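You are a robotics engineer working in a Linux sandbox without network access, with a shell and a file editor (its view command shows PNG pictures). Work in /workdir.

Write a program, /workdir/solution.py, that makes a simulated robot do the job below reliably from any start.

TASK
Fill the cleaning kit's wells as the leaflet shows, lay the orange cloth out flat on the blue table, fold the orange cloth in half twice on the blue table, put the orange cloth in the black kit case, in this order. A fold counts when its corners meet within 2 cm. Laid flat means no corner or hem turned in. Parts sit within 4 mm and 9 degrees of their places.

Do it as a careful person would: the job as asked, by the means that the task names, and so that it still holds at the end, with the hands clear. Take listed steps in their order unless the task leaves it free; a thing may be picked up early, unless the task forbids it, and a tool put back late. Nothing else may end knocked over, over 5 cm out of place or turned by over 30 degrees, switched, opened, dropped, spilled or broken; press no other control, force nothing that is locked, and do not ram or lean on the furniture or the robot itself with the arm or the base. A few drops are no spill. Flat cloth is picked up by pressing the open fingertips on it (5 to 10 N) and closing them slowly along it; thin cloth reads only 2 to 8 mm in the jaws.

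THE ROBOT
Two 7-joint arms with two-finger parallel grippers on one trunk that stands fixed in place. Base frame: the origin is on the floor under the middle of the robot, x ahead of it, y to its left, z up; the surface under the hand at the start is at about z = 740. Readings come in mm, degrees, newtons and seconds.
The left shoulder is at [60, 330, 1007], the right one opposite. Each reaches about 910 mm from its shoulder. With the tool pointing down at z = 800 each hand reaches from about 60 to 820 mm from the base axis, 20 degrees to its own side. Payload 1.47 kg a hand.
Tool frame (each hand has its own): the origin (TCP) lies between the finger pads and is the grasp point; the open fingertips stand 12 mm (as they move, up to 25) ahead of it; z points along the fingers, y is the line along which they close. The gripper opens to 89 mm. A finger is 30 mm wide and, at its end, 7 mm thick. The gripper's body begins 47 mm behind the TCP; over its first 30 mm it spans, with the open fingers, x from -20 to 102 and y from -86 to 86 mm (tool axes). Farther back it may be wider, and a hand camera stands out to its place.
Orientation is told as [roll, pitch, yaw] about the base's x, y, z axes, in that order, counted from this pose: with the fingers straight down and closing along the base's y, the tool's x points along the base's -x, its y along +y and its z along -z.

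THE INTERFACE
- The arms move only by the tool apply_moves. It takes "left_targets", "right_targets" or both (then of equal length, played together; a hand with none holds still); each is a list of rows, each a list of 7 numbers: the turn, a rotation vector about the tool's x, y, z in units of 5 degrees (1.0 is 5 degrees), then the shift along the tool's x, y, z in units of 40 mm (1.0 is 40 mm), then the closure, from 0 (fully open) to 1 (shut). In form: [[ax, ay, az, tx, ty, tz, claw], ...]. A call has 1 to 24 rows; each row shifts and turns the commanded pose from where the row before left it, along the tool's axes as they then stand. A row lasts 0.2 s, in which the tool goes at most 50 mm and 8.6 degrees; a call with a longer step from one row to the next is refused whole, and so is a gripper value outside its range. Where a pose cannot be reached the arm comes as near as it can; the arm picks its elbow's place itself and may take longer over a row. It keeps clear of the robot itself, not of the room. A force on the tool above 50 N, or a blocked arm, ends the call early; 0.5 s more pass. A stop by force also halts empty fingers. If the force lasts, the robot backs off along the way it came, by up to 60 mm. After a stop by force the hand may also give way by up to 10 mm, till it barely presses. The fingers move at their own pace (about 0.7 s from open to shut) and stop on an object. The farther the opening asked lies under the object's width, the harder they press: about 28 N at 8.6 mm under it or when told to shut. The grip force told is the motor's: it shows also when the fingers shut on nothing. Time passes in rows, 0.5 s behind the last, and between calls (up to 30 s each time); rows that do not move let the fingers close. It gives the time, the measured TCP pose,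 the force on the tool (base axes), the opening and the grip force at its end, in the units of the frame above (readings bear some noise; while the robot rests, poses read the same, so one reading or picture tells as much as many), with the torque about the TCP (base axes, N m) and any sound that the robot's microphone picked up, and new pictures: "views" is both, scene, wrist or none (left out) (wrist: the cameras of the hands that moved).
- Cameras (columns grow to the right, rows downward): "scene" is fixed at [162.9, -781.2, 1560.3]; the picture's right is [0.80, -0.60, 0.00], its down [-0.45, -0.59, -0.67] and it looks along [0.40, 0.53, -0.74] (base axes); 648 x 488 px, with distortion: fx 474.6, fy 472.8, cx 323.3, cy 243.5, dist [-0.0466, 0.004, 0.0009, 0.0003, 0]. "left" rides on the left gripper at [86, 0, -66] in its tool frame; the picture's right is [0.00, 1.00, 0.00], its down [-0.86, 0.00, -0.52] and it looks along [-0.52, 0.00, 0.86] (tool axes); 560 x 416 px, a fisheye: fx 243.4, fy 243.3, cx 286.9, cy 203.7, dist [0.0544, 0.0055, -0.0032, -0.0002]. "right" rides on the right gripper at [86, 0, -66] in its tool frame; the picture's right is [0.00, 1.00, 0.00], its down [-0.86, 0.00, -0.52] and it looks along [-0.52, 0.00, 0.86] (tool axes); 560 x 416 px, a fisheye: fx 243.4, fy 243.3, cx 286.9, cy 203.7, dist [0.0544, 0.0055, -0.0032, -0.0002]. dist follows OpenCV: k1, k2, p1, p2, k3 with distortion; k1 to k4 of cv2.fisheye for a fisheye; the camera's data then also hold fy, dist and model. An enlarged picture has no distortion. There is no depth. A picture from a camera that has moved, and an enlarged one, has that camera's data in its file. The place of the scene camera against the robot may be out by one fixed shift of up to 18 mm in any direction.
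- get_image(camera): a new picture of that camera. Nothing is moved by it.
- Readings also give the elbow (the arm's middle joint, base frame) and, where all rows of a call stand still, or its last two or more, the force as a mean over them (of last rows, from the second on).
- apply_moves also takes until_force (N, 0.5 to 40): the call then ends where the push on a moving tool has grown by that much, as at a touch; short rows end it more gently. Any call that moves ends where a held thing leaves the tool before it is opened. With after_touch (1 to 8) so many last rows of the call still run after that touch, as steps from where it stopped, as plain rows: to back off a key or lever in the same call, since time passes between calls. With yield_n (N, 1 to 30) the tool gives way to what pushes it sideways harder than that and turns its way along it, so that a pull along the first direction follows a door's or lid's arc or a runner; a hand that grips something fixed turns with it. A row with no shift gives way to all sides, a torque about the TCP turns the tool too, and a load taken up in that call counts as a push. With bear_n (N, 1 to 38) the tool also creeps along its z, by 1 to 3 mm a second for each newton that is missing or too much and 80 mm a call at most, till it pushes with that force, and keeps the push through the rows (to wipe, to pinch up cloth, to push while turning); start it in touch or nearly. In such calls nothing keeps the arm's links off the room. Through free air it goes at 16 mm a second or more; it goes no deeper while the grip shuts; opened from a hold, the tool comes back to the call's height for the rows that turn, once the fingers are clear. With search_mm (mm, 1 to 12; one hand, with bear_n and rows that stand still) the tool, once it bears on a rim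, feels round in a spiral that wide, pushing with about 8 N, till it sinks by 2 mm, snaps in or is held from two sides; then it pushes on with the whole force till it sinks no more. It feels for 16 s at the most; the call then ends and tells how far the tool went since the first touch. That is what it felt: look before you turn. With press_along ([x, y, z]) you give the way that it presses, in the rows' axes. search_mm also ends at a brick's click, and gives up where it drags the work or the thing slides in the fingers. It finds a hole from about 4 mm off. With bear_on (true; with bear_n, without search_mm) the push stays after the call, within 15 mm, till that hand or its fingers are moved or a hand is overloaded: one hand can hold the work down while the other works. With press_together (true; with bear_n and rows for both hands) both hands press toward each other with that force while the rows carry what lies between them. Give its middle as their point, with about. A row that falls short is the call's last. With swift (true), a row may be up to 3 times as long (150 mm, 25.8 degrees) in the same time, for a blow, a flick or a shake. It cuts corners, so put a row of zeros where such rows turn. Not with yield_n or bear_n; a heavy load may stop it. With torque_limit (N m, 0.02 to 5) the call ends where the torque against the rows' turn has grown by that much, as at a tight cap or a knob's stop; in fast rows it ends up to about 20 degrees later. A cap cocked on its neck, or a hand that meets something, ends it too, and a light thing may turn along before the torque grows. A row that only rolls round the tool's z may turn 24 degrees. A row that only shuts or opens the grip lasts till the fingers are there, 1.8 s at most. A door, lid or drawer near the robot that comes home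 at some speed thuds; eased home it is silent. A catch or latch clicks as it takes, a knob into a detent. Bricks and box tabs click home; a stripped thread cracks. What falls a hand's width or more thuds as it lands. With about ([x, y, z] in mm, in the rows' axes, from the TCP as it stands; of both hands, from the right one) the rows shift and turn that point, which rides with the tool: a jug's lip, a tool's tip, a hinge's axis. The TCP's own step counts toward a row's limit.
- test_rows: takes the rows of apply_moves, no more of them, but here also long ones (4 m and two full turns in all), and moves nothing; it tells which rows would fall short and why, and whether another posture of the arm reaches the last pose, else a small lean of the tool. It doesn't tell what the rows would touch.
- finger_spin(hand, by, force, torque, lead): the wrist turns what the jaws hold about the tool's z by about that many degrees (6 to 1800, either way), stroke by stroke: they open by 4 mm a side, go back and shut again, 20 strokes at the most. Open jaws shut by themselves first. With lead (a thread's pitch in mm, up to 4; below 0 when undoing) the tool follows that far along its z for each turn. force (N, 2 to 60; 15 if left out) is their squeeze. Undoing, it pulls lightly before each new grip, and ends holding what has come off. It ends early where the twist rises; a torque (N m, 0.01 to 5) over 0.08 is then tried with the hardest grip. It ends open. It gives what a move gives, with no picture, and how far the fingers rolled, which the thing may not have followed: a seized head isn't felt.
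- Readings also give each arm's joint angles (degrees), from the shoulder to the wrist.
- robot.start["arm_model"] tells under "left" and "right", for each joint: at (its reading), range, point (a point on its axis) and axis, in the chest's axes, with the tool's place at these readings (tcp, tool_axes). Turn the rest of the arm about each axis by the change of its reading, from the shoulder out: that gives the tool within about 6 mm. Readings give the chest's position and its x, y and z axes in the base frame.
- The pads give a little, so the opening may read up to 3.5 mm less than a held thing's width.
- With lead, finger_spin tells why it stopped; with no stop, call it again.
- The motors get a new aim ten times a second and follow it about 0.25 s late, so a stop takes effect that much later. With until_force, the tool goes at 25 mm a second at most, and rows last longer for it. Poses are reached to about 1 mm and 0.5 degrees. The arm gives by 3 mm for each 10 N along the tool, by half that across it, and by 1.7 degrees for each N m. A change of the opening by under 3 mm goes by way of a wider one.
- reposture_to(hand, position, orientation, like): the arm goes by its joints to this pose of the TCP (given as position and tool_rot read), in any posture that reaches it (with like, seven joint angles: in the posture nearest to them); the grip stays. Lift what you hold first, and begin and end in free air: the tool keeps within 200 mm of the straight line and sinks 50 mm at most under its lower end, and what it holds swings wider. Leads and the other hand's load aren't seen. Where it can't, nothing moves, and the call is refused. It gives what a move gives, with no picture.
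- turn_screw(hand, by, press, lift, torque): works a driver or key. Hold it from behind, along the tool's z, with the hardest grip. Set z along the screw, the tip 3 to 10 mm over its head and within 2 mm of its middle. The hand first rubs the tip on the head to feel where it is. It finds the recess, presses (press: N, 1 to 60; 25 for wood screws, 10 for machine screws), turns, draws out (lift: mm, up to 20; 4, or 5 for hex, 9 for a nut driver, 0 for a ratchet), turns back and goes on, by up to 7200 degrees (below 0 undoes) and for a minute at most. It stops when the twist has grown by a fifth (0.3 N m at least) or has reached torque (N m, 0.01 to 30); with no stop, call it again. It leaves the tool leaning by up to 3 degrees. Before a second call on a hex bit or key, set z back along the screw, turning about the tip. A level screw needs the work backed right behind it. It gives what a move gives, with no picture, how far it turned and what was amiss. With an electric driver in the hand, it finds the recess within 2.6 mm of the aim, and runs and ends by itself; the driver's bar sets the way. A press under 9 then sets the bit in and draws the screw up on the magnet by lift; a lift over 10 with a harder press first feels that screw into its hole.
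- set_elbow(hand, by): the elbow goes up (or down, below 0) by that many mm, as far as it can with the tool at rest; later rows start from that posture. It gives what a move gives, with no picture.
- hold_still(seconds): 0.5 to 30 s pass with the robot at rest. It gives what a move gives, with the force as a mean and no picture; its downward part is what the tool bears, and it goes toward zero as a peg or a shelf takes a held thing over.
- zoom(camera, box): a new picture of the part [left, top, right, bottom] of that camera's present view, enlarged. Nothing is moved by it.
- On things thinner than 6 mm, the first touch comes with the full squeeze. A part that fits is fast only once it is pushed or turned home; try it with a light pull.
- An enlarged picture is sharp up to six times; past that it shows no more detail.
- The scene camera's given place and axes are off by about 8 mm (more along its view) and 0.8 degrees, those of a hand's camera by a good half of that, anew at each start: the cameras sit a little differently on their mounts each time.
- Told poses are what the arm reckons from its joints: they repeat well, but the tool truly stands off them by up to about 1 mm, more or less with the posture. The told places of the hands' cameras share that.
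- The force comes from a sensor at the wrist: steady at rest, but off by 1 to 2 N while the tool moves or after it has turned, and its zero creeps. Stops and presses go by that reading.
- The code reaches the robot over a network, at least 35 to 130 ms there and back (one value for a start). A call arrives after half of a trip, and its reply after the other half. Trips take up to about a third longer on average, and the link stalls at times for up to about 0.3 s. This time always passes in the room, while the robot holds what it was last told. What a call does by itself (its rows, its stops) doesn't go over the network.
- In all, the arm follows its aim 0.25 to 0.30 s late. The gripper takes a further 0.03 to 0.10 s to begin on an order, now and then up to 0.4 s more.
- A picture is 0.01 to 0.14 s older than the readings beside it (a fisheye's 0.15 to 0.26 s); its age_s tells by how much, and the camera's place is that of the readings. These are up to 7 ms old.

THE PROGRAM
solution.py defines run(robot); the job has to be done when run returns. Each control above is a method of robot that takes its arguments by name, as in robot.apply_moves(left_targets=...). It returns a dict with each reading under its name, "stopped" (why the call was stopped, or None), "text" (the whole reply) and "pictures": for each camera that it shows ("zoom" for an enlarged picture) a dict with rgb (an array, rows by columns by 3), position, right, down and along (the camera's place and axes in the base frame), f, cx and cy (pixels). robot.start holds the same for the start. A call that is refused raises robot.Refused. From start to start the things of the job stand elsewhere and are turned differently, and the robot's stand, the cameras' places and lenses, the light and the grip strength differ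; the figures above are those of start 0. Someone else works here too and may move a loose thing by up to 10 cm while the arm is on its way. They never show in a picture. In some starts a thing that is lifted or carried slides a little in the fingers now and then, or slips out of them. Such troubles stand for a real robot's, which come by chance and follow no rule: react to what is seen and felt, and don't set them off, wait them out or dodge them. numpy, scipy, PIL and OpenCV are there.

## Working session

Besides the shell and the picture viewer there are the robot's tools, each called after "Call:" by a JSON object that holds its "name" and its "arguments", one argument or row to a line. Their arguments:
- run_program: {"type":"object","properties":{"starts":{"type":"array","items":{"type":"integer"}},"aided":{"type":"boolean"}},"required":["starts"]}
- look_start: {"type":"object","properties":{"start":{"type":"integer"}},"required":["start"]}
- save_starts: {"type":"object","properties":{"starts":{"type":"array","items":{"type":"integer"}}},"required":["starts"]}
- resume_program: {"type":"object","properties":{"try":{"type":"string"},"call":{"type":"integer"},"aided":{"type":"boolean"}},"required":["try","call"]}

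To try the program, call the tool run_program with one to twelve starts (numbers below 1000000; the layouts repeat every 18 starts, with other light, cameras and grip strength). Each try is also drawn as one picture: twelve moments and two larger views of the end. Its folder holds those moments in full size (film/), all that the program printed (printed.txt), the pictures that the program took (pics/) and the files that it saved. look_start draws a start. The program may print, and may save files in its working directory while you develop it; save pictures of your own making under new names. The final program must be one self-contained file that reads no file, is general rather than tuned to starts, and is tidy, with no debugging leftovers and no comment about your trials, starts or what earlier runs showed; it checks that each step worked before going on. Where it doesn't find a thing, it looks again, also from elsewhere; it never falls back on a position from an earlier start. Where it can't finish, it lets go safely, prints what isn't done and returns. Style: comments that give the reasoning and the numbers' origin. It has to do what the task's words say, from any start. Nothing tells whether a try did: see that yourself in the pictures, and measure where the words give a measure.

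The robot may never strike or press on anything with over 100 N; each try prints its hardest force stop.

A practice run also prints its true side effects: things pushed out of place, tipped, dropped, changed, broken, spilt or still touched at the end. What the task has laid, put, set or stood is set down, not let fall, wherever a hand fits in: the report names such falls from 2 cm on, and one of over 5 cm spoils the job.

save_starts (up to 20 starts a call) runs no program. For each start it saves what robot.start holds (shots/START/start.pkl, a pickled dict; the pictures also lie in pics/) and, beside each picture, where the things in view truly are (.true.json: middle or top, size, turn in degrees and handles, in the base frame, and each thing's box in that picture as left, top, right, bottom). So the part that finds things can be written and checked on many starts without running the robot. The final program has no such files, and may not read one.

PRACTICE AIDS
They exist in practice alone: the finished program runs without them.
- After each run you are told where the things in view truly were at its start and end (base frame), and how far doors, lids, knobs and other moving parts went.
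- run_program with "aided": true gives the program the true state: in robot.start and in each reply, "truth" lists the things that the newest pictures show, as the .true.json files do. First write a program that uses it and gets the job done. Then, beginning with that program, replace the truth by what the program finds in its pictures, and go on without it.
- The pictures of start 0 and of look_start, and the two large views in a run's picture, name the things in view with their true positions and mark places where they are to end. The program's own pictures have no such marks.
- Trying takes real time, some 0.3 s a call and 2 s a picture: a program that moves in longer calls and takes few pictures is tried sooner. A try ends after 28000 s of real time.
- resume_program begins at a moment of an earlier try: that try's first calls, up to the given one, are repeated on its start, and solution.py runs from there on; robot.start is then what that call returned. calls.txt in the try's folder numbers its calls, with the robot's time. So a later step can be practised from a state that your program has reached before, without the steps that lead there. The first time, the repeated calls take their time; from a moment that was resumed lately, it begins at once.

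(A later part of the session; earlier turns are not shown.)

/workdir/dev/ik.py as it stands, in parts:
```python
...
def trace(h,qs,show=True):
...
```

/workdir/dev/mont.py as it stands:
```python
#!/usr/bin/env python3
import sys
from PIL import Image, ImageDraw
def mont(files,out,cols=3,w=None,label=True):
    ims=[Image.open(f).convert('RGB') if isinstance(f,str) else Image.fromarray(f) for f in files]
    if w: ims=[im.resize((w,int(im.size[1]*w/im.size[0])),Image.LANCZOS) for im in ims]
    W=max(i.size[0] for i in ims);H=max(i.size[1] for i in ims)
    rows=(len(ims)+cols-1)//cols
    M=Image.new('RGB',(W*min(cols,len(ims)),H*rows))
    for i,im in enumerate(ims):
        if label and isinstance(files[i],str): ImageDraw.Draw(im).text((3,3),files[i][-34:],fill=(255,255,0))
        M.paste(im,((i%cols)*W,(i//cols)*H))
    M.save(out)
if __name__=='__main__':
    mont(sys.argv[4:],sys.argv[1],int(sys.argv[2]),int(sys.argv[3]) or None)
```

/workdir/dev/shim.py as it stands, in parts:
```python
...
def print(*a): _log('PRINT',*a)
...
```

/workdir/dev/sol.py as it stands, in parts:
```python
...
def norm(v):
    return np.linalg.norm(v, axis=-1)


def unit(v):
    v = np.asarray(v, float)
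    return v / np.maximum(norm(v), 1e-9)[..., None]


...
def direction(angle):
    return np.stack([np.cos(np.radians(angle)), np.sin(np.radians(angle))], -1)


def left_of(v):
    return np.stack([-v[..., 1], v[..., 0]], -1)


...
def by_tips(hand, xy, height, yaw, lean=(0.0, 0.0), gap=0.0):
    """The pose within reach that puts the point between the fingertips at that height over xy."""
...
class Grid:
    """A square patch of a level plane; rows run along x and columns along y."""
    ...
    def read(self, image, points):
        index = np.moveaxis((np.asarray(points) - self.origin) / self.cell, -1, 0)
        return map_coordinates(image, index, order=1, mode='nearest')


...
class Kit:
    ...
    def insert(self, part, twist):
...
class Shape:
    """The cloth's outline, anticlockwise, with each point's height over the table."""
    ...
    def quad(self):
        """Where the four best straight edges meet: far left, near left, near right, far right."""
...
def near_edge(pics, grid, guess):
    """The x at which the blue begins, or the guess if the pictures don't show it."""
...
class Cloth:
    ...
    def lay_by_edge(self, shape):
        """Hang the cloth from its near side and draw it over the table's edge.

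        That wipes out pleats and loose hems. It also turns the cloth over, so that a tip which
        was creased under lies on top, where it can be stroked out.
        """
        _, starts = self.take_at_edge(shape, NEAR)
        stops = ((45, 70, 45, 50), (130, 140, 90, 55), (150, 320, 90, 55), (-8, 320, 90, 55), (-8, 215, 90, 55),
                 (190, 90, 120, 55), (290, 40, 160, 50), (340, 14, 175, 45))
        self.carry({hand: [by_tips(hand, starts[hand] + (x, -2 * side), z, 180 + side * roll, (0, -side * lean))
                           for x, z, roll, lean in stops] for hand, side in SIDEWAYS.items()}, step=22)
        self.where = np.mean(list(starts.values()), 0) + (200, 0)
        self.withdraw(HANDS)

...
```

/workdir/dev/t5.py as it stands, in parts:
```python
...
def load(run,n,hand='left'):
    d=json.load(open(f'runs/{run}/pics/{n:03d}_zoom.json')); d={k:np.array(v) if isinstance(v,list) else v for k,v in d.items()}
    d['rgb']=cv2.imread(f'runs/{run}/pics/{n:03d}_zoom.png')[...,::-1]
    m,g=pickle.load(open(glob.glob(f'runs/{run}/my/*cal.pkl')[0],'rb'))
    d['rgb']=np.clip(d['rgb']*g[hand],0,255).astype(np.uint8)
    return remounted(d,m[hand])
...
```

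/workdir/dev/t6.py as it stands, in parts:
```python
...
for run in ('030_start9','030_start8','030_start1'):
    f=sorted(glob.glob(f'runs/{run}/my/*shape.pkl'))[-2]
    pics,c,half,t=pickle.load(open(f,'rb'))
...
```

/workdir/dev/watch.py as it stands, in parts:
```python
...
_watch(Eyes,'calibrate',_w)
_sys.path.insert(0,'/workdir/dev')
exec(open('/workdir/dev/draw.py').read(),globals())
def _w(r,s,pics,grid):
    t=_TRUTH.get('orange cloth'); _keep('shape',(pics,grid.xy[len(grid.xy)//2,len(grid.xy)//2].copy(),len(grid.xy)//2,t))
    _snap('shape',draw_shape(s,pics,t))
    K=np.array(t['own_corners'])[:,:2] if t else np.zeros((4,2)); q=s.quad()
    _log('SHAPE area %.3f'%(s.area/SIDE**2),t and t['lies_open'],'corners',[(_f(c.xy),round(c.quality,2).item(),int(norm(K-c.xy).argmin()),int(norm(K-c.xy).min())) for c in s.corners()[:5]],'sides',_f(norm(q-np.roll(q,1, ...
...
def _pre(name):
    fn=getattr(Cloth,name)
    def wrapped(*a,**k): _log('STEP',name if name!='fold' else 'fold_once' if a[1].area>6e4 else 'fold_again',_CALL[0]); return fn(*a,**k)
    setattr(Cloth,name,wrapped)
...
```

```bash
cd /workdir && ls runs/039_start15/my/*.jpg | sed -n '4,9p' | tr '\n' ' '; python3 dev/mont.py pics/a.png 4 450 $(ls runs/039_start15/my/*.jpg | sed -n '4,7p') $(ls runs/039_start1/my/*.jpg | sed -n '3,6p') $(ls runs/039_start7/my/*.jpg | sed -n '8,11p'); grep EDGE runs/039_start15/log.txt | tr '\n' ' ' | cut -c1-300
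```

```text
runs/039_start15/my/154_shape.jpg runs/039_start15/my/166_shape.jpg runs/039_start15/my/185_shape.jpg runs/039_start15/my/196_shape.jpg runs/039_start15/my/207_shape.jpg runs/039_start15/my/221_shape.jpg EDGE 284.9 EDGE 285.4 EDGE 285.1 EDGE 284.3 EDGE 285.8 EDGE 285.4 EDGE 285.4 EDGE 285.5 EDGE 285.9 EDGE 285.5 EDGE 285.9 EDGE 284.9 EDGE 286.0 EDGE 283.8 EDGE 285.7 EDGE 284.4 EDGE 284.9 EDGE 285.9 EDGE 286.2 EDGE 284.8 EDGE 286.1 EDGE 286.0 EDGE 285.1 EDGE 285.9 EDGE 284.1 EDGE 284.6 EDGE 285.5 EDG
```

View /workdir/pics/a.png

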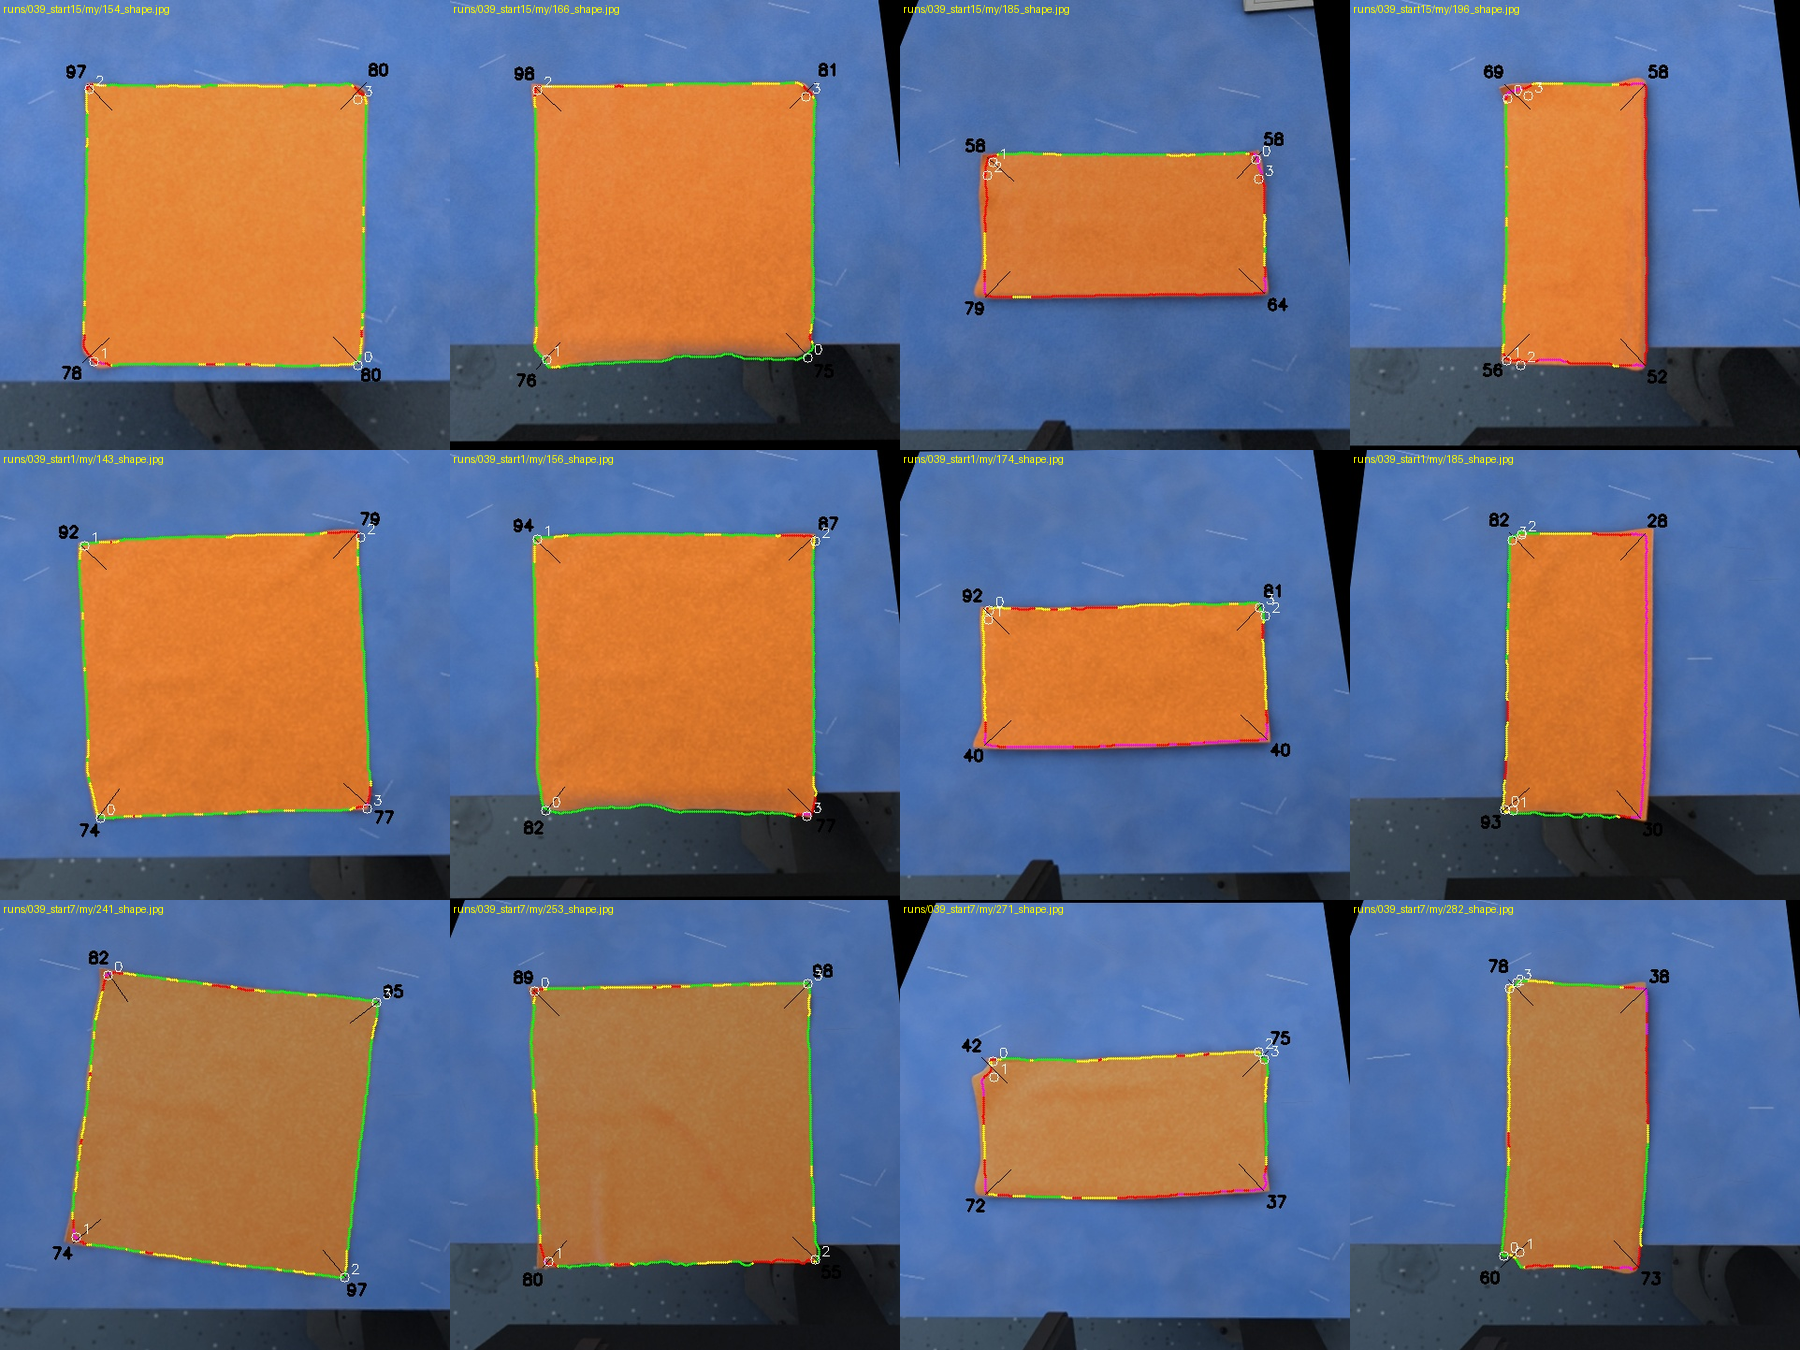

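```bash
cd /workdir && cat > dev/F <<'EOF'
#!/usr/bin/env python3
# per fold: errors of the seen quad against the true corners, and where the top half landed
import sys,glob,re,pickle; sys.path.insert(0,'/workdir/dev')
from sol import *
from multiprocessing import Pool
def one(d):
    L=open(d+'/log.txt').read().split('\n'); out=[]; on=0; call=0
    for i,l in enumerate(L):
        w=l.split()
        if w and w[0].isdigit(): call=int(w[0])
        if l.startswith('EDGE'): edge=float(w[1])
        if l.startswith('STEP') and w[1]!='slide': on=w[1]==sys.argv[1]; start=end=None; rel=0
        H=[eval(x) for x in re.findall(r' [lr](\[.*?\])\[',l)]
        if on and len(H)==2 and '>take' in w[2]: start=np.array(H); pre=last
        if on and len(H)==2 and w[2].endswith('carry'):
            end=np.array(H); m=re.search(r'\|orange \((\[.*?\])',l); held=np.reshape(eval(m.group(1)),(4,3)) if m else None
        if on and w[2:] and 'withdraw' in w[2]: rel=1
        if l.startswith('SHAPE'):
            last=min((f for f in glob.glob(d+'/my/*shape.pkl') if int(f.split('/')[-1][:3])>=call)); K=np.reshape(eval(l.split(' K ')[1]),(4,3))
            if on and rel and start is not None:
                pics,c,half,t=pickle.load(open(pre,'rb')); q=Shape(pics,Grid(c,half)).quad(); K0=np.array(t['own_corners'],float); on=0
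                e0=round((edge-30)/50)*50+30; s=f'{d[14:].replace("_start","/"):7s} e{edge-e0:+.0f}'
                for h,(n,f) in enumerate(((1,0),(2,3))):
                    if sys.argv[1]!='fold_once' and h: break
                    a,b=norm(K0[:,:2]-q[n]).argmin(),norm(K0[:,:2]-q[f]).argmin()
                    s+=' | far%+3.0f,%+3.0f z%2d L%3.0f d%+3.0f sym%+3.0f held%+3.0f land%+3.0f off%+3.0f,%+3.0f'%(*(q[f]-K0[b,:2]),K0[b,2]-740,norm(q[f]-q[n]),start[h,0]-(q[f,0]-299),end[h,0]-(2*q[f,0]-299-start[h,0]),held[a,0]-end[h,0],K[a,0]-end[h,0],*(K[a]-K[b])[:2])
                out.append(s)
    return out
ds=sorted(sum([glob.glob(f'/workdir/runs/{g}*') for g in sys.argv[2:]],[]),key=lambda d:(d[14:17],int(d.split('start')[-1])))
for o in Pool(6).map(one,ds):
    for s in o: print(s)
EOF
chmod +x dev/F; dev/F fold_once 035 036 039
```

```text
035/0   e+0 | far +1, +2 z 1 L292 d +1 sym -8 held -3 land +6 off +2, -2 | far -0, -0 z 4 L300 d +3 sym -5 held -2 land +8 off +0, +2
035/2   e+3 | far +2, +2 z 1 L283 d+16 sym +7 held -5 land+12 off -7, +0 | far +3, +1 z 7 L302 d-13 sym-23 held-20 land -2 off +6, +5
035/3   e+2 | far +2, -3 z 1 L285 d+10 sym +1 held +2 land+11 off +2, -5 | far -1, -0 z 6 L293 d +9 sym +0 held -3 land +9 off -1, +0
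035/4   e+1 | far +5, +7 z 1 L303 d-12 sym-21 held-16 land -1 off -1, +3 | far +5, -1 z 1 L290 d +5 sym -4 held -9 land +3 off -8, -4
035/5   e-0 | far +1, +3 z 1 L282 d +9 sym +0 held -2 land +7 off -2, +0 | far +1, +1 z 8 L298 d +6 sym -4 held -1 land+10 off +1, +5
035/7   e+2 | far +6, +3 z 1 L284 d +7 sym -2 held +3 land +9 off +7, -5 | far +1, +2 z 2 L293 d +7 sym -2 held -3 land+13 off +5, +3
035/9   e+0 | far -2, +4 z 8 L294 d +3 sym -6 held-14 land +4 off -6, +5 | far -5, +2 z 1 L295 d +6 sym -4 held -2 land +9 off -6, +2
035/11  e+1 | far +6, +1 z 1 L283 d +6 sym -4 held +3 land +9 off +3, +0 | far +1, +3 z 6 L294 d +9 sym -1 held +0 land+14 off +8, +4
035/13  e+1 | far -1, +0 z 1 L283 d+11 sym +1 held +1 land +9 off -1, -3 | far -1, +1 z 1 L295 d +7 sym -3 held -3 land+10 off +0, +0
035/17  e+1 | far +2, +4 z14 L293 d +5 sym -5 held +1 land+10 off -1, +1 | far -2, -1 z 6 L293 d +6 sym -2 held -4 land +3 off -2, +3
036/0   e+1 | far -1, +4 z 1 L297 d +2 sym -1 held -4 land +1 off -3, +3 | far +9,-14 z19 L295 d +8 sym +0 held-12 land +4 off+12, -3
036/4   e-0 | far +1, +1 z 1 L293 d +7 sym +3 held -3 land +5 off +0, -2 | far +1, +1 z 6 L298 d +3 sym -2 held-10 land +5 off +1, +0
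036/8   e-1 | far +5, +5 z 1 L294 d +3 sym +1 held -4 land +4 off +3, +1 | far +0, +1 z 1 L298 d +3 sym -3 held-10 land +9 off +3, +2
039/0   e+3 | far +5, +5 z 4 L300 d +1 sym -4 held -8 land +5 off +2, +3 | far +1, -3 z 1 L298 d +5 sym -3 held -2 land+10 off +5, +1
039/1   e+1 | far +6, +4 z 1 L290 d +1 sym -1 held -2 land +6 off+10, -1 | far +6, +3 z 7 L299 d +5 sym -4 held -1 land+17 off +9, +6
039/6   e+2 | far +5, +1 z 1 L292 d +4 sym -3 held -2 land +5 off +2, +2 | far +1, +2 z 6 L301 d +5 sym -6 held -8 land +9 off +1, +8
039/7   e+0 | far +2, +5 z 9 L297 d +8 sym -1 held-16 land -7 off-17, -1 | far +0, +1 z 1 L296 d +2 sym -2 held -6 land +8 off +8, +6
039/9   e+1 | far +4, +4 z 1 L300 d -2 sym -8 held-14 land +3 off +1, +4 | far +4, -2 z 1 L300 d +4 sym -4 held -1 land+10 off +4, +0
039/11  e+2 | far +7, +2 z 1 L292 d +1 sym -2 held -4 land +7 off+11, -4 | far +4, +3 z 7 L299 d +3 sym -4 held -7 land +8 off +6, +3
039/14  e+1 | far +7, +5 z 1 L293 d +3 sym -4 held -3 land +5 off +6, +0 | far +4, +2 z 6 L304 d +0 sym -8 held-12 land +5 off +5, +4
039/15  e+6 | far +4, +0 z 6 L299 d +4 sym +1 held -6 land+13 off+14, -6 | far+16, -9 z12 L289 d -1 sym -2 held -5 land+10 off+21, +3
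039/15  e+6 | far +7, +1 z 1 L294 d +1 sym +2 held -3 land+11 off+19, +1 | far+14, -3 z 9 L295 d +1 sym +3 held +2 land+15 off+32, +7
039/15  e+6 | far+11, +3 z 1 L295 d -1 sym +3 held -3 land+11 off+21, +0 | far+17, -4 z12 L298 d +2 sym -1 held -5 land+14 off+26, +0
039/16  e+0 | far +8, +7 z19 L295 d +4 sym -0 held -1 land +8 off +8, -4 | far -2, -4 z 5 L296 d +4 sym -2 held-10 land +2 off -6, -4
```

```bash
cd /workdir && for r in 039_start9 039_start11 036_start8 039_start1 039_start0; do echo $r; grep -A1 "take>travel" runs/$r/log.txt | grep -v "^--" | sed -E 's/^([0-9]+) \S+ \S*>([a-z]+) /\1 /; s/\]\[[^]]*\] g\S+ F\[[^]]*\]/]/g; s/\|.*//; s/, /,/g' | cut -c1-140; done; J='s/x/x/' dev/T 039/9 196 207 200 | grep " r\["
```

```text
039_start9
165  l[204,434,826] J[12,-30,-78,157,-5,69,-50,1266] r[205,108,823] J[60,6,11,143,132,17,-58,1294]  
166  l[214,390,765] J[33,-28,-97,164,-5,52,-50,1262] r[213,153,766] J[62,22,9,131,143,19,-71,1260]   
208  l[206,427,826] J[6,-23,-70,158,3,69,-57,1284] r[205,101,826] J[170,-40,-101,159,26,-32,25,1225]  
209  l[208,400,741] J[52,-21,-115,162,4,48,-61,1272] r[210,129,745] J[175,-98,-99,143,40,-62,-32,959] ['right hand out of reach,approached a
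258  l[206,427,826] J[15,-43,-82,158,-16,71,-38,1225] r[206,103,827] J[64,4,7,144,131,17,-57,1296] ['hardest press of base,trunk or arm so f
259  l[213,382,766] J[30,-40,-99,165,-20,54,-38,1225] r[212,146,766] J[69,20,2,133,141,21,-68,1263] ['hardest press of base,trunk or arm so 
287  l[206,431,825] J[18,-57,-87,156,-27,76,-28,1170] r[207,250,822] J[101,27,-24,118,118,17,-30,1246] ['hardest press of base,trunk or arm 
288  l[214,385,766] J[27,-55,-102,163,-36,62,-25,1167] r[213,295,766] J[99,41,-23,106,123,20,-30,1195] ['hardest press of base,trunk or arm 
329  r[207,247,822] J[63,27,16,113,130,4,-54,1246] ['hardest press of base,trunk or arm so far: 32 N','stops so far: 1'] 
330  r[215,292,766] J[68,40,11,101,132,6,-57,1198] ['hardest press of base,trunk or arm so far: 32 N','stops so far: 1']  
039_start11
188  l[206,427,826] J[12,-32,-76,158,-5,69,-48,1263] r[209,105,824] J[66,5,5,143,132,17,-57,1294]  
189  l[214,382,765] J[32,-28,-96,165,-5,52,-49,1262] r[214,148,766] J[67,21,4,133,141,21,-68,1262]   
218  l[208,430,825] J[19,-55,-87,156,-26,76,-28,1176] r[207,254,825] J[99,27,-22,117,118,17,-30,1246]  
219  l[215,386,765] J[27,-54,-102,163,-35,61,-25,1169] r[214,300,766] J[97,42,-22,105,123,20,-30,1193]   
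259  r[208,256,825] J[63,28,16,112,127,4,-51,1244]  
260  r[216,299,765] J[67,42,13,98,130,4,-56,1192]   
036_start8
164  l[202,419,824] J[17,-84,-90,156,-43,91,-9,1037] r[205,96,825] J[67,3,4,145,133,18,-58,1297]  
165  l[212,375,766] J[20,-84,-105,161,-56,82,-6,1026] r[210,140,767] J[67,20,4,135,142,21,-69,1266]   
192  l[204,427,826] J[16,-54,-86,157,-24,75,-30,1184] r[205,248,823] J[102,27,-26,118,119,18,-30,1247]  
193  l[212,382,766] J[27,-51,-101,164,-33,59,-28,1183] r[212,293,765] J[100,42,-25,106,124,22,-30,1195]   
226  r[206,250,825] J[64,26,15,113,128,4,-51,1247]  
227  r[213,294,766] J[70,40,9,101,131,6,-55,1198]   
039_start1
157  l[254,399,825] J[8,-14,-59,158,19,66,-60,1298] r[256,78,827] J[157,-44,-97,158,28,-25,12,1214]  
158  l[262,354,765] J[19,4,-58,161,44,59,-77,1297] r[262,120,766] J[173,-64,-107,145,38,-37,-8,1120]   
186  l[256,409,826] J[-3,-9,-48,155,23,68,-64,1302] r[258,232,823] J[50,27,24,115,117,5,-47,1246]  
187  l[264,363,766] J[2,4,-42,160,42,59,-76,1297] r[264,277,765] J[58,41,17,102,123,6,-54,1197]   
229  r[258,225,827] J[44,27,30,116,119,4,-52,1248]  
230  r[265,269,765] J[52,41,22,102,126,4,-61,1196]   
039_start0
183  l[307,379,826] J[-24,-4,-15,153,36,67,-64,1303] r[309,58,825] J[44,5,8,144,106,26,-47,1294]  
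184  l[314,332,766] J[-20,6,-9,156,49,56,-71,1293] r[315,102,766] J[46,21,9,133,119,25,-60,1261]   
225  l[306,379,825] J[-17,-4,-22,153,35,67,-64,1302] r[307,57,824] J[149,-43,-98,154,31,-16,4,1215]  
226  l[314,334,766] J[-13,6,-16,156,50,57,-72,1293] r[314,101,766] J[167,-55,-114,145,24,-24,4,1159]   
254  l[309,388,826] J[43,-28,-86,153,9,58,-42,1268] r[307,210,829] J[42,26,26,118,104,10,-39,1251]  
255  l[315,343,766] J[66,-32,-105,158,8,41,-41,1249] r[316,253,766] J[48,41,22,104,109,7,-47,1198]   
296  r[308,198,824] J[32,27,35,119,104,6,-43,1248]  
297  r[316,244,767] J[40,42,30,104,114,4,-56,1196]   
196 press l[310,372,776][12,0,180] g6.3 J[0,-14,-17,169,15,29,-30,1303] r[314,156,777][-12,0,-180] g6.1 J[56,26,5,120,8,23,53,1247] 
197 grip BEAR l[311,370,767][12,0,180] g6.1 F[1,0,3] J[2,-12,-18,169,18,26,-32,1304] r[315,159,767][-12,0,-180] g6.1 F[0,-1,6] J[56,28,5,120,8,22,53,1242] ([559,415,741,274,403,755,272,114,741,564,122
198 grip BEAR l[311,371,767][12,0,180] g6.1 F[0,1,6] J[2,-12,-18,169,18,26,-32,1304] r[315,159,767][-12,0,-180] g6.1 F[-1,-1,5] J[56,28,5,120,8,22,53,1242] 
199 slide BEAR l[258,370,767][12,0,179] g6.1 F[2,0,4] J[-7,-24,-16,179,9,29,-31,1294] r[257,159,767][-12,0,179] g6.1 F[1,1,4] J[63,24,5,126,8,19,61,1253] ([509,408,741,220,400,756,215,116,732,507,116,
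200 slide l[255,369,825][12,0,179] g6.3 J[-13,-43,-12,177,4,50,-25,1255] r[256,158,824][-12,0,179] g6.1 J[63,16,4,126,7,28,62,1273] ([508,408,741,219,400,755,215,115,731,506,116,741],1.0)
201 travel r[402,-380,1018][0,0,90] g6.1 J[20,-28,-23,133,-11,74,92,1288] 
```

```bash
cd /workdir && cat > /tmp/k.py <<'EOF'
import sys,glob,re,pickle; sys.path.insert(0,'/workdir/dev')
from sol import *
from multiprocessing import Pool
def one(f):
    pics,c,half,t=pickle.load(open(f,'rb'))
    if not t or t['lies_open']<0.98: return
    g=Grid(c,half); s=Shape(pics,g); K=np.array(t['own_corners'],float)
    E=[float(l.split()[1]) for l in open(f.split('/my')[0]+'/log.txt') if l.startswith('EDGE')]; e0=round((E[-1]-30)/50)*50+30
    e=near_edge(pics,g,e0+2.001)-e0
    return f,s,K,e,half
fs=sorted(glob.glob('/workdir/runs/03[69]*/my/*shape.pkl'))
R=[r for r in Pool(8).map(one,fs) if r]; pickle.dump(R,open('/tmp/flat.pkl','wb'))
EOF
python3 /tmp/k.py; cat > /tmp/k2.py <<'EOF'
import sys,glob,re,pickle; sys.path.insert(0,'/workdir/dev')
from sol import *
R=pickle.load(open('/tmp/flat.pkl','rb'))
def local(s,a,b):
    q=s.quad(); out=[]
    for i in range(4):
        L=[]
        for j in (i-1,(i+1)%4):
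            probes=q[i]+np.outer(np.linspace(a,b,30),unit(q[j]-q[i])); n=s.polygon[norm(s.xy-probes[:,None]).argmin(1)]
            w,p=cv2.fitLine(n,cv2.DIST_HUBER,0,.01,.01).reshape(2,2); L.append([*left_of(w),left_of(w)@p])
        L=np.array(L); out.append(np.linalg.solve(L[:,:2],L[:,2]))
    return np.array(out)
for name,fn in (('quad',lambda s:s.quad()),('25-110',lambda s:local(s,25,110)),('30-150',lambda s:local(s,30,150)),('20-70',lambda s:local(s,20,70))):
  for corr in (0,1):
    o=[]
    for run in ('036','039'):
        D=[]
        for f,s,K,e,half in R:
            if run not in f or half>300: continue
            q=fn(s)
            for i in (0,3):
                k=norm(K[:,:2]-q[i]).argmin()
                if K[k,2]<748: D.append(q[i,0]-K[k,0]-corr*e)
        o.append('%s n%d %.1f+-%.1f'%(run,len(D),np.mean(D),np.std(D)))
    print(name,corr,o)
EOF
python3 /tmp/k2.py
```

```text
quad 0 ['036 n26 2.4+-2.6', '039 n26 5.9+-5.4']
quad 1 ['036 n26 1.7+-2.5', '039 n26 3.6+-5.2']
25-110 0 ['036 n26 1.7+-2.2', '039 n26 5.0+-4.7']
25-110 1 ['036 n26 0.9+-1.8', '039 n26 2.7+-4.8']
30-150 0 ['036 n26 2.0+-2.3', '039 n26 5.1+-4.9']
30-150 1 ['036 n26 1.3+-2.0', '039 n26 2.7+-4.9']
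20-70 0 ['036 n26 1.3+-2.3', '039 n26 5.0+-5.0']
20-70 1 ['036 n26 0.6+-2.0', '039 n26 2.6+-4.9']
```

```bash
cd /workdir && dev/F fold_again 036 039; dev/W fold_again 039/0 039/1 039/6 039/9 039/11 039/14 039/16 | cut -d'|' -f1,4-; dev/W stow 039/0 039/1 039/9 039/16| cut -d'|' -f1-3,7-; dev/T 039/7 254 262 300
```

```text
036/0   e+0 | far +5, +3 z13 L298 d +0 sym -2 held -8 land +1 off +1, +2
036/4   e+0 | far -1, -0 z 2 L296 d +6 sym +0 held -7 land +3 off -3, +0
036/8   e+0 | far -0, +2 z 1 L300 d +0 sym -4 held -6 land +2 off +2, -4
039/0   e+4 | far +6, -1 z 8 L297 d +1 sym -2 held -4 land +9 off +9, -5
039/1   e+2 | far +7, +3 z 1 L299 d -1 sym -2 held -7 land +7 off+16, -6
039/6   e+2 | far -1, +5 z 4 L299 d +3 sym -4 held -3 land +8 off +1, -4
039/7   e+0 | far +2, +7 z 1 L296 d +4 sym -8 held -3 land +4 off -6, +8
039/9   e+2 | far +5, -0 z 9 L297 d +3 sym -4 held -3 land +5 off +2, +0
039/11  e+3 | far +5, +2 z 1 L296 d +2 sym -1 held -4 land +8 off +3, -5
039/14  e+1 | far +6, +2 z 1 L298 d +1 sym -1 held -3 land +7 off +6, -2
039/16  e-0 | far +2, +3 z15 L296 d +3 sym -3 held-11 land +4 off +0, +4
039/0 s[608,367,8]0,-4,-7 -286,2,-10 -290,3,-11 | t[607,368,8]0,-5,-7 -286,-6,13 -292,-6,14 | c[607,368,8]0,-5,-7 -74,-10,95 -72,-9,97 | c[607,367,8]0,-4,-7 -1,-14,24 -2,-11,25 | w[609,364,7]0,-3,-6 0,-16,27 -1,-14,27 | w[609,365,4]0,-4,-3 6,-5,8 9,-5,7
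039/1 s[564,377,2]-5,10,-1 -294,20,3 -295,11,-3 | t[554,384,2]-6,10,-1 -288,2,22 -287,-4,14 | t[553,385,2]-6,9,-1 -286,0,21 -286,-6,14 | t[553,385,2]-6,9,-1 -286,-1,22 -285,-7,14 | c[553,385,1]-6,9,0 -67,-2,103 -66,-12,100 | c[553,385,1]-6,8,0 4,-8,34 9,-16,27 | w[555,382,1]-5,8,0 5,-6,29 5,-13,28 | w[558,376,1]-3,7,1 13,1,0 11,-6,9
039/11 s[511,400,3]-3,8,-2 -292,16,-1 -291,4,-14 | t[509,401,3]-4,9,-2 -294,1,18 -295,-5,11 | t[509,401,3]-4,9,-2 -294,0,19 -294,-6,12 | c[511,400,3]-2,8,-2 -76,3,98 -74,-7,97 | c[512,400,1]-3,10,0 -7,1,27 0,-7,21 | w[514,398,1]-2,11,0 -3,1,23 -3,-8,27 | w[515,395,1]-1,9,0 2,4,1 2,-2,14
039/14 s[609,345,2]-4,6,-1 -295,7,-3 -287,0,-15 | t[606,347,2]-4,6,-1 -295,-3,21 -294,-7,15 | t[606,347,2]-4,6,-1 -295,-4,20 -294,-8,15 | t[606,347,2]-4,6,-1 -295,-4,21 -294,-8,15 | c[607,346,2]-4,6,-1 -73,0,103 -72,-8,102 | c[609,346,2]-4,6,-1 -5,-1,31 1,-8,26 | w[611,343,1]-3,6,0 -3,-1,28 -9,-11,34 | w[612,342,1]-4,7,0 2,5,0 -3,2,16
039/16 s[266,390,13]290,-17,2 287,-11,-8 -4,-6,-2 | t[267,383,29]286,-9,-14 283,-3,-24 -4,-3,-5 | t[268,382,29]285,-8,-14 282,-2,-24 -4,-3,-5 | t[268,382,29]284,-8,-14 281,-2,-24 -4,-3,-4 | c[474,379,106]78,-4,-91 75,1,-101 3,-9,4 | c[539,371,40]13,4,-26 10,9,-35 11,-6,-3 | w[541,370,38]12,6,-27 8,10,-33 7,-5,-1 | w[554,381,6]0,-4,-2 -5,-1,-1 2,-6,1
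039/6 s[612,348,4]-8,2,0 -300,13,0 -292,12,-12 | t[611,348,4]-7,2,0 -297,8,19 -293,6,17 | t[611,348,4]-7,2,0 -297,7,19 -293,6,17 | t[611,348,4]-7,2,0 -297,7,19 -293,5,17 | c[611,348,4]-7,2,0 -79,-2,100 -80,-6,99 | c[611,348,4]-8,2,-1 -10,-8,29 -9,-11,27 | w[612,349,1]-8,3,1 -5,-9,26 -13,-15,33 | w[611,349,3]-7,3,-1 1,-4,5 -5,-5,16
039/9 s[505,411,9]1,-5,-8 -285,0,-14 -289,1,-15 | t[505,410,9]1,-4,-8 -286,-4,12 -290,-4,13 | c[506,410,9]0,-4,-8 -75,-6,94 -74,-4,94 | c[507,410,8]0,-4,-7 -4,-10,23 -6,-8,24 | w[507,411,8]0,-3,-7 -7,-13,27 -8,-11,27 | w[507,412,4]0,-4,-3 0,-2,6 2,0,5
039/0 s[526,220,3]-3,0,-2 -5,-6,8 -5,-8,7 | s[325,207,3]0,4,-3 -7,4,8 -9,4,7 | s[324,207,4]1,4,-4 -6,4,7 -9,4,7 | c[573,-157,267]-3,-2,-1 -9,0,4 -13,-2,5 | c[583,-253,259]-2,-3,-1 -8,-5,5 -9,-8,6 | c[478,-164,97]-3,-2,1 -10,-2,2 -12,-4,3 | c[440,-138,44]-4,-2,-1 -10,-1,-2 -13,-2,-2 | w[443,-139,39]1,-6,4 -8,-3,1 -9,-4,4 | w[433,-130,9]0,-3,8 -9,0,-4 -11,-1,-3
039/1 s[463,244,1]6,2,0 -2,-14,0 -9,-11,11 | s[278,241,1]4,-5,0 -12,1,-5 -12,7,11 | s[278,241,1]4,-5,1 -11,0,-6 -13,6,9 | c[513,-149,253]10,2,2 -9,0,11 -20,-1,-1 | c[525,-260,246]7,7,1 -7,-5,12 -16,-15,1 | c[423,-172,89]8,6,2 -12,1,7 -17,-11,-6 | c[388,-145,36]8,5,4 -13,3,1 -14,-10,-12 | w[393,-142,36]4,8,-3 -12,-2,6 -16,-13,-8 | w[386,-135,13]4,7,-1 -17,2,-4 -15,-11,-8
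039/16 s[466,228,5]-3,0,-1 1,5,-1 -5,-1,2 | s[261,233,1]0,3,-2 5,-1,0 -2,6,1 | s[261,233,-2]0,3,-2 5,-1,1 -2,5,1 | t[271,239,32]1,2,-3 9,0,-3 -2,11,-9 | c[375,342,251]-1,2,-3 -2,-2,-4 0,12,-7 | c[512,-168,266]-1,-1,-3 4,-2,-4 -12,1,-8 | c[528,-305,257]0,-1,-2 4,2,-4 -11,-10,-7 | c[418,-217,96]0,-3,-2 6,0,-1 -7,-11,-9 | c[380,-191,41]1,-2,-1 6,0,1 -4,-10,-11 | w[383,-184,49]-1,-8,-1 4,-4,-3 0,-9,-10 | w[373,-168,8]-4,-11,1 5,-8,2 4,1,-2
039/9 s[277,398,4]4,1,-3 1,-1,5 0,2,5 | s[211,262,-2]6,5,-8 1,0,9 -3,0,8 | s[211,261,-2]6,6,-8 1,0,9 -3,0,8 | c[463,-66,271]0,-1,-3 4,3,1 -1,1,2 | c[474,-158,267]1,0,-4 2,4,0 -1,0,2 | c[364,-65,100]2,-1,-2 2,4,0 -2,1,1 | c[326,-37,41]2,-2,0 4,3,1 -1,1,0 | w[330,-41,43]6,-10,2 2,5,-1 -1,3,-1 | w[321,-31,8]5,-5,11 3,9,-3 0,6,-3
254 travel l[254,400,824][45,0,-180] g55.6 r[255,79,826][-45,0,180] g55.9 
255 take l[262,355,766][45,0,180] g55.6 r[262,123,766][-45,0,180] g55.9 ([551,392,749,271,371,765,267,96,758,559,100,741],0.98)
256 take l[261,375,760][45,0,180] g1.9 F[0,-4,0] r[262,103,760][-45,0,-180] g1.6 F[0,3,0] ([552,391,749,275,374,760,267,100,763,559,100,741],0.98)
257 grip l[261,375,760][45,0,180] g1.9 F[0,-4,-1] r[262,103,759][-45,0,-180] g1.6 F[0,4,0] ([552,391,749,275,374,760,267,100,762,559,100,741],0.98)
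258 take l[262,374,760][45,0,180] g1.9 F[0,-2,0] r[262,104,758][-45,0,-180] g1.6 F[-1,2,0] ([552,391,749,275,373,760,267,101,762,558,100,741],0.98)
259 take l[262,374,760][45,0,180] g1.9 F[0,-2,0] r[262,104,758][-45,0,180] g1.6 F[-1,2,1] ([552,391,749,275,372,760,267,101,761,557,100,741],0.98)
260 carry l[474,382,846][-36,-49,-47] g1.9 F[0,-4,1] r[483,111,846][36,-49,47] g1.6 F[0,2,0] ([554,391,749,468,388,834,481,105,844,556,101,741],0.51)
261 carry l[544,383,772][-45,-4,-4] g1.9 F[0,-2,2] r[556,116,771][45,-4,3] g1.6 F[0,2,1] ([554,391,749,528,384,770,550,112,774,556,101,741],0.49)
262 withdraw l[544,371,784][-45,-4,-4] g39.6 F[0,-2,2] r[556,127,784][45,-3,3] g39.6 ([554,391,749,530,380,764,555,117,774,556,101,741],0.51)
```

```bash
cd /workdir
cat > /tmp/k2.py <<'EOF'
import sys,glob,re,pickle; sys.path.insert(0,'/workdir/dev')
from ik import *
R=pickle.load(open('/tmp/flat.pkl','rb')); D=[]
for f,s,K,e,half in R:
    if half<300: continue
    q=s.quad(); h=[s.height[norm(s.xy-c)<30].max(initial=0) for c in q]; z=[K[norm(K[:,:2]-c).argmin(),2]-740 for c in q]
    D.append((h[0]+h[1]-h[2]-h[3],z[0]+z[1]-z[2]-z[3]))
print(' '.join('%d/%d'%d for d in D))
for tray in ((390,-104),(390,-254),(407,-246),(540,-204),(540,-104)):
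    tray=np.array(tray); hand='right'; xy=np.array([tray[0]-178,270])
    qs=[by_tips(hand, xy + shift, z, yaw, (0, 45)) for shift, z, yaw in ((0,2,180),(25, 60, 150), (75, 140, 105), (110, 240, 90))]
    qs+=[by_tips(hand,tray+xy,z,yaw,45*direction(l)) for xy,z,yaw,l in (((40,150),250,160,160),((0,20),250,240,240),((-70,-70),240,315,315),((-70,-70),195,315,315),((-15,-20),135,325,305),((35,22),70,345,285),((62,44),18,358,272))]
    print(tray,np.round(trace(hand,qs,tray[1]==-204 or tray[0]==390 and tray[1]==-254)))
EOF
python3 /tmp/k2.py; python3 dev/mont.py pics/a.png 6 300 $(ls runs/039_start7/my/*.jpg | tail -17)
```

```text
4/20 0/20 -9/-21 -20/-32 -25/-42 -2/-12 0/-13 -6/-19 -8/-21 -9/-21 10/24 7/22 -10/-21 -5/-16 -4/-16 0/-13 7/-5 -7/-13 4/9 0/-11 -9/-21 -12/-20 7/-16 -5/-16 5/15 6/18 -11/-20 -14/-21 -14/-21 -2/-18 -8/-18 0/-6 4/-6 0/-10 1/-8 -9/-24 -6/-24 -4/-11 -8/-10 -3/6 10/14 0/-12 -1/-12 -5/-21 17/32 19/30 -12/-20 -10/-20 -1/11 0/15 6/24 3/15 5/14
[ 390 -104] [0. 0. 0. 0. 0. 0. 0. 0. 0. 0. 0.]
  r [212, 253, 759, 180, 0, 45] [26, 59, 59, 124, 36, -33, 10] err 0 stretch 397
  r [237, 278, 817, 150, 0, 45] [27, 50, 61, 115, 61, -24, 22] err 0 stretch 415
  r [287, 328, 897, 105, 0, 45] [64, 30, 10, 103, 62, 10, 87] err 0 stretch 476
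  r [322, 363, 997, 90, 0, 45] [72, 29, -6, 89, 46, 26, 123] err 0 stretch 535
  r [446, -110, 1007, 160, -42, 15] [28, 24, -16, 84, 30, 112, 32] err 0 stretch 552
  r [399, -219, 1007, 240, -23, -39] [38, 9, -6, 104, -20, 108, -27] err 0 stretch 491
  r [308, -312, 997, 315, 32, -32] [49, -63, -2, 166, -47, 83, -78] err 0 stretch 189
  r [308, -312, 952, 315, 32, -32] [49, -62, -4, 172, -50, 78, -73] err 0 stretch 158
  r [365, -260, 892, 325, 26, -37] [49, -21, -8, 158, -55, 64, -69] err 0 stretch 230
  r [420, -215, 827, 345, 12, -43] [48, 11, -10, 135, -44, 64, -96] err 0 stretch 353
  r [451, -193, 775, 358, 2, -45] [44, 28, -8, 119, -35, 67, -117] err 0 stretch 428
[ 390 -254] [0. 0. 0. 0. 0. 0. 0. 0. 0. 0. 0.]
[ 407 -246] [0. 0. 0. 0. 0. 0. 0. 0. 0. 0. 0.]
  r [362, 253, 759, 180, 0, 45] [20, 56, 50, 110, 41, -11, -1] err 0 stretch 459
  r [387, 278, 817, 150, 0, 45] [33, 43, 34, 102, 55, 4, 28] err 0 stretch 483
  r [437, 328, 897, 105, 0, 45] [51, 42, 8, 83, 49, 24, 90] err 0 stretch 551
  r [472, 363, 997, 90, 0, 45] [56, 47, -2, 60, 41, 41, 121] err 0 stretch 612
  r [590, -64, 1010, 160, -25, 25] [14, 40, 1, 57, 30, 101, 36] err 0 stretch 619
  r [548, -169, 1008, 240, -20, -38] [30, 41, 1, 55, -25, 119, -35] err 0 stretch 621
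  r [458, -262, 997, 315, 32, -32] [24, -23, 4, 145, -52, 56, -77] err 0 stretch 299
  r [458, -262, 952, 315, 32, -32] [23, -19, 5, 148, -57, 52, -70] err 0 stretch 280
  r [515, -210, 892, 325, 26, -37] [25, 7, 8, 129, -57, 58, -74] err 0 stretch 371
  r [570, -165, 827, 345, 12, -43] [26, 34, 10, 99, -50, 74, -104] err 0 stretch 499
  r [601, -143, 775, 358, 2, -45] [26, 54, 11, 75, -45, 85, -125] err 0 stretch 577
[ 540 -204] [0. 0. 0. 0. 0. 0. 0. 0. 0. 0. 0.]
[ 540 -104] [0. 0. 0. 0. 0. 0. 0. 0. 0. 0. 0.]
```

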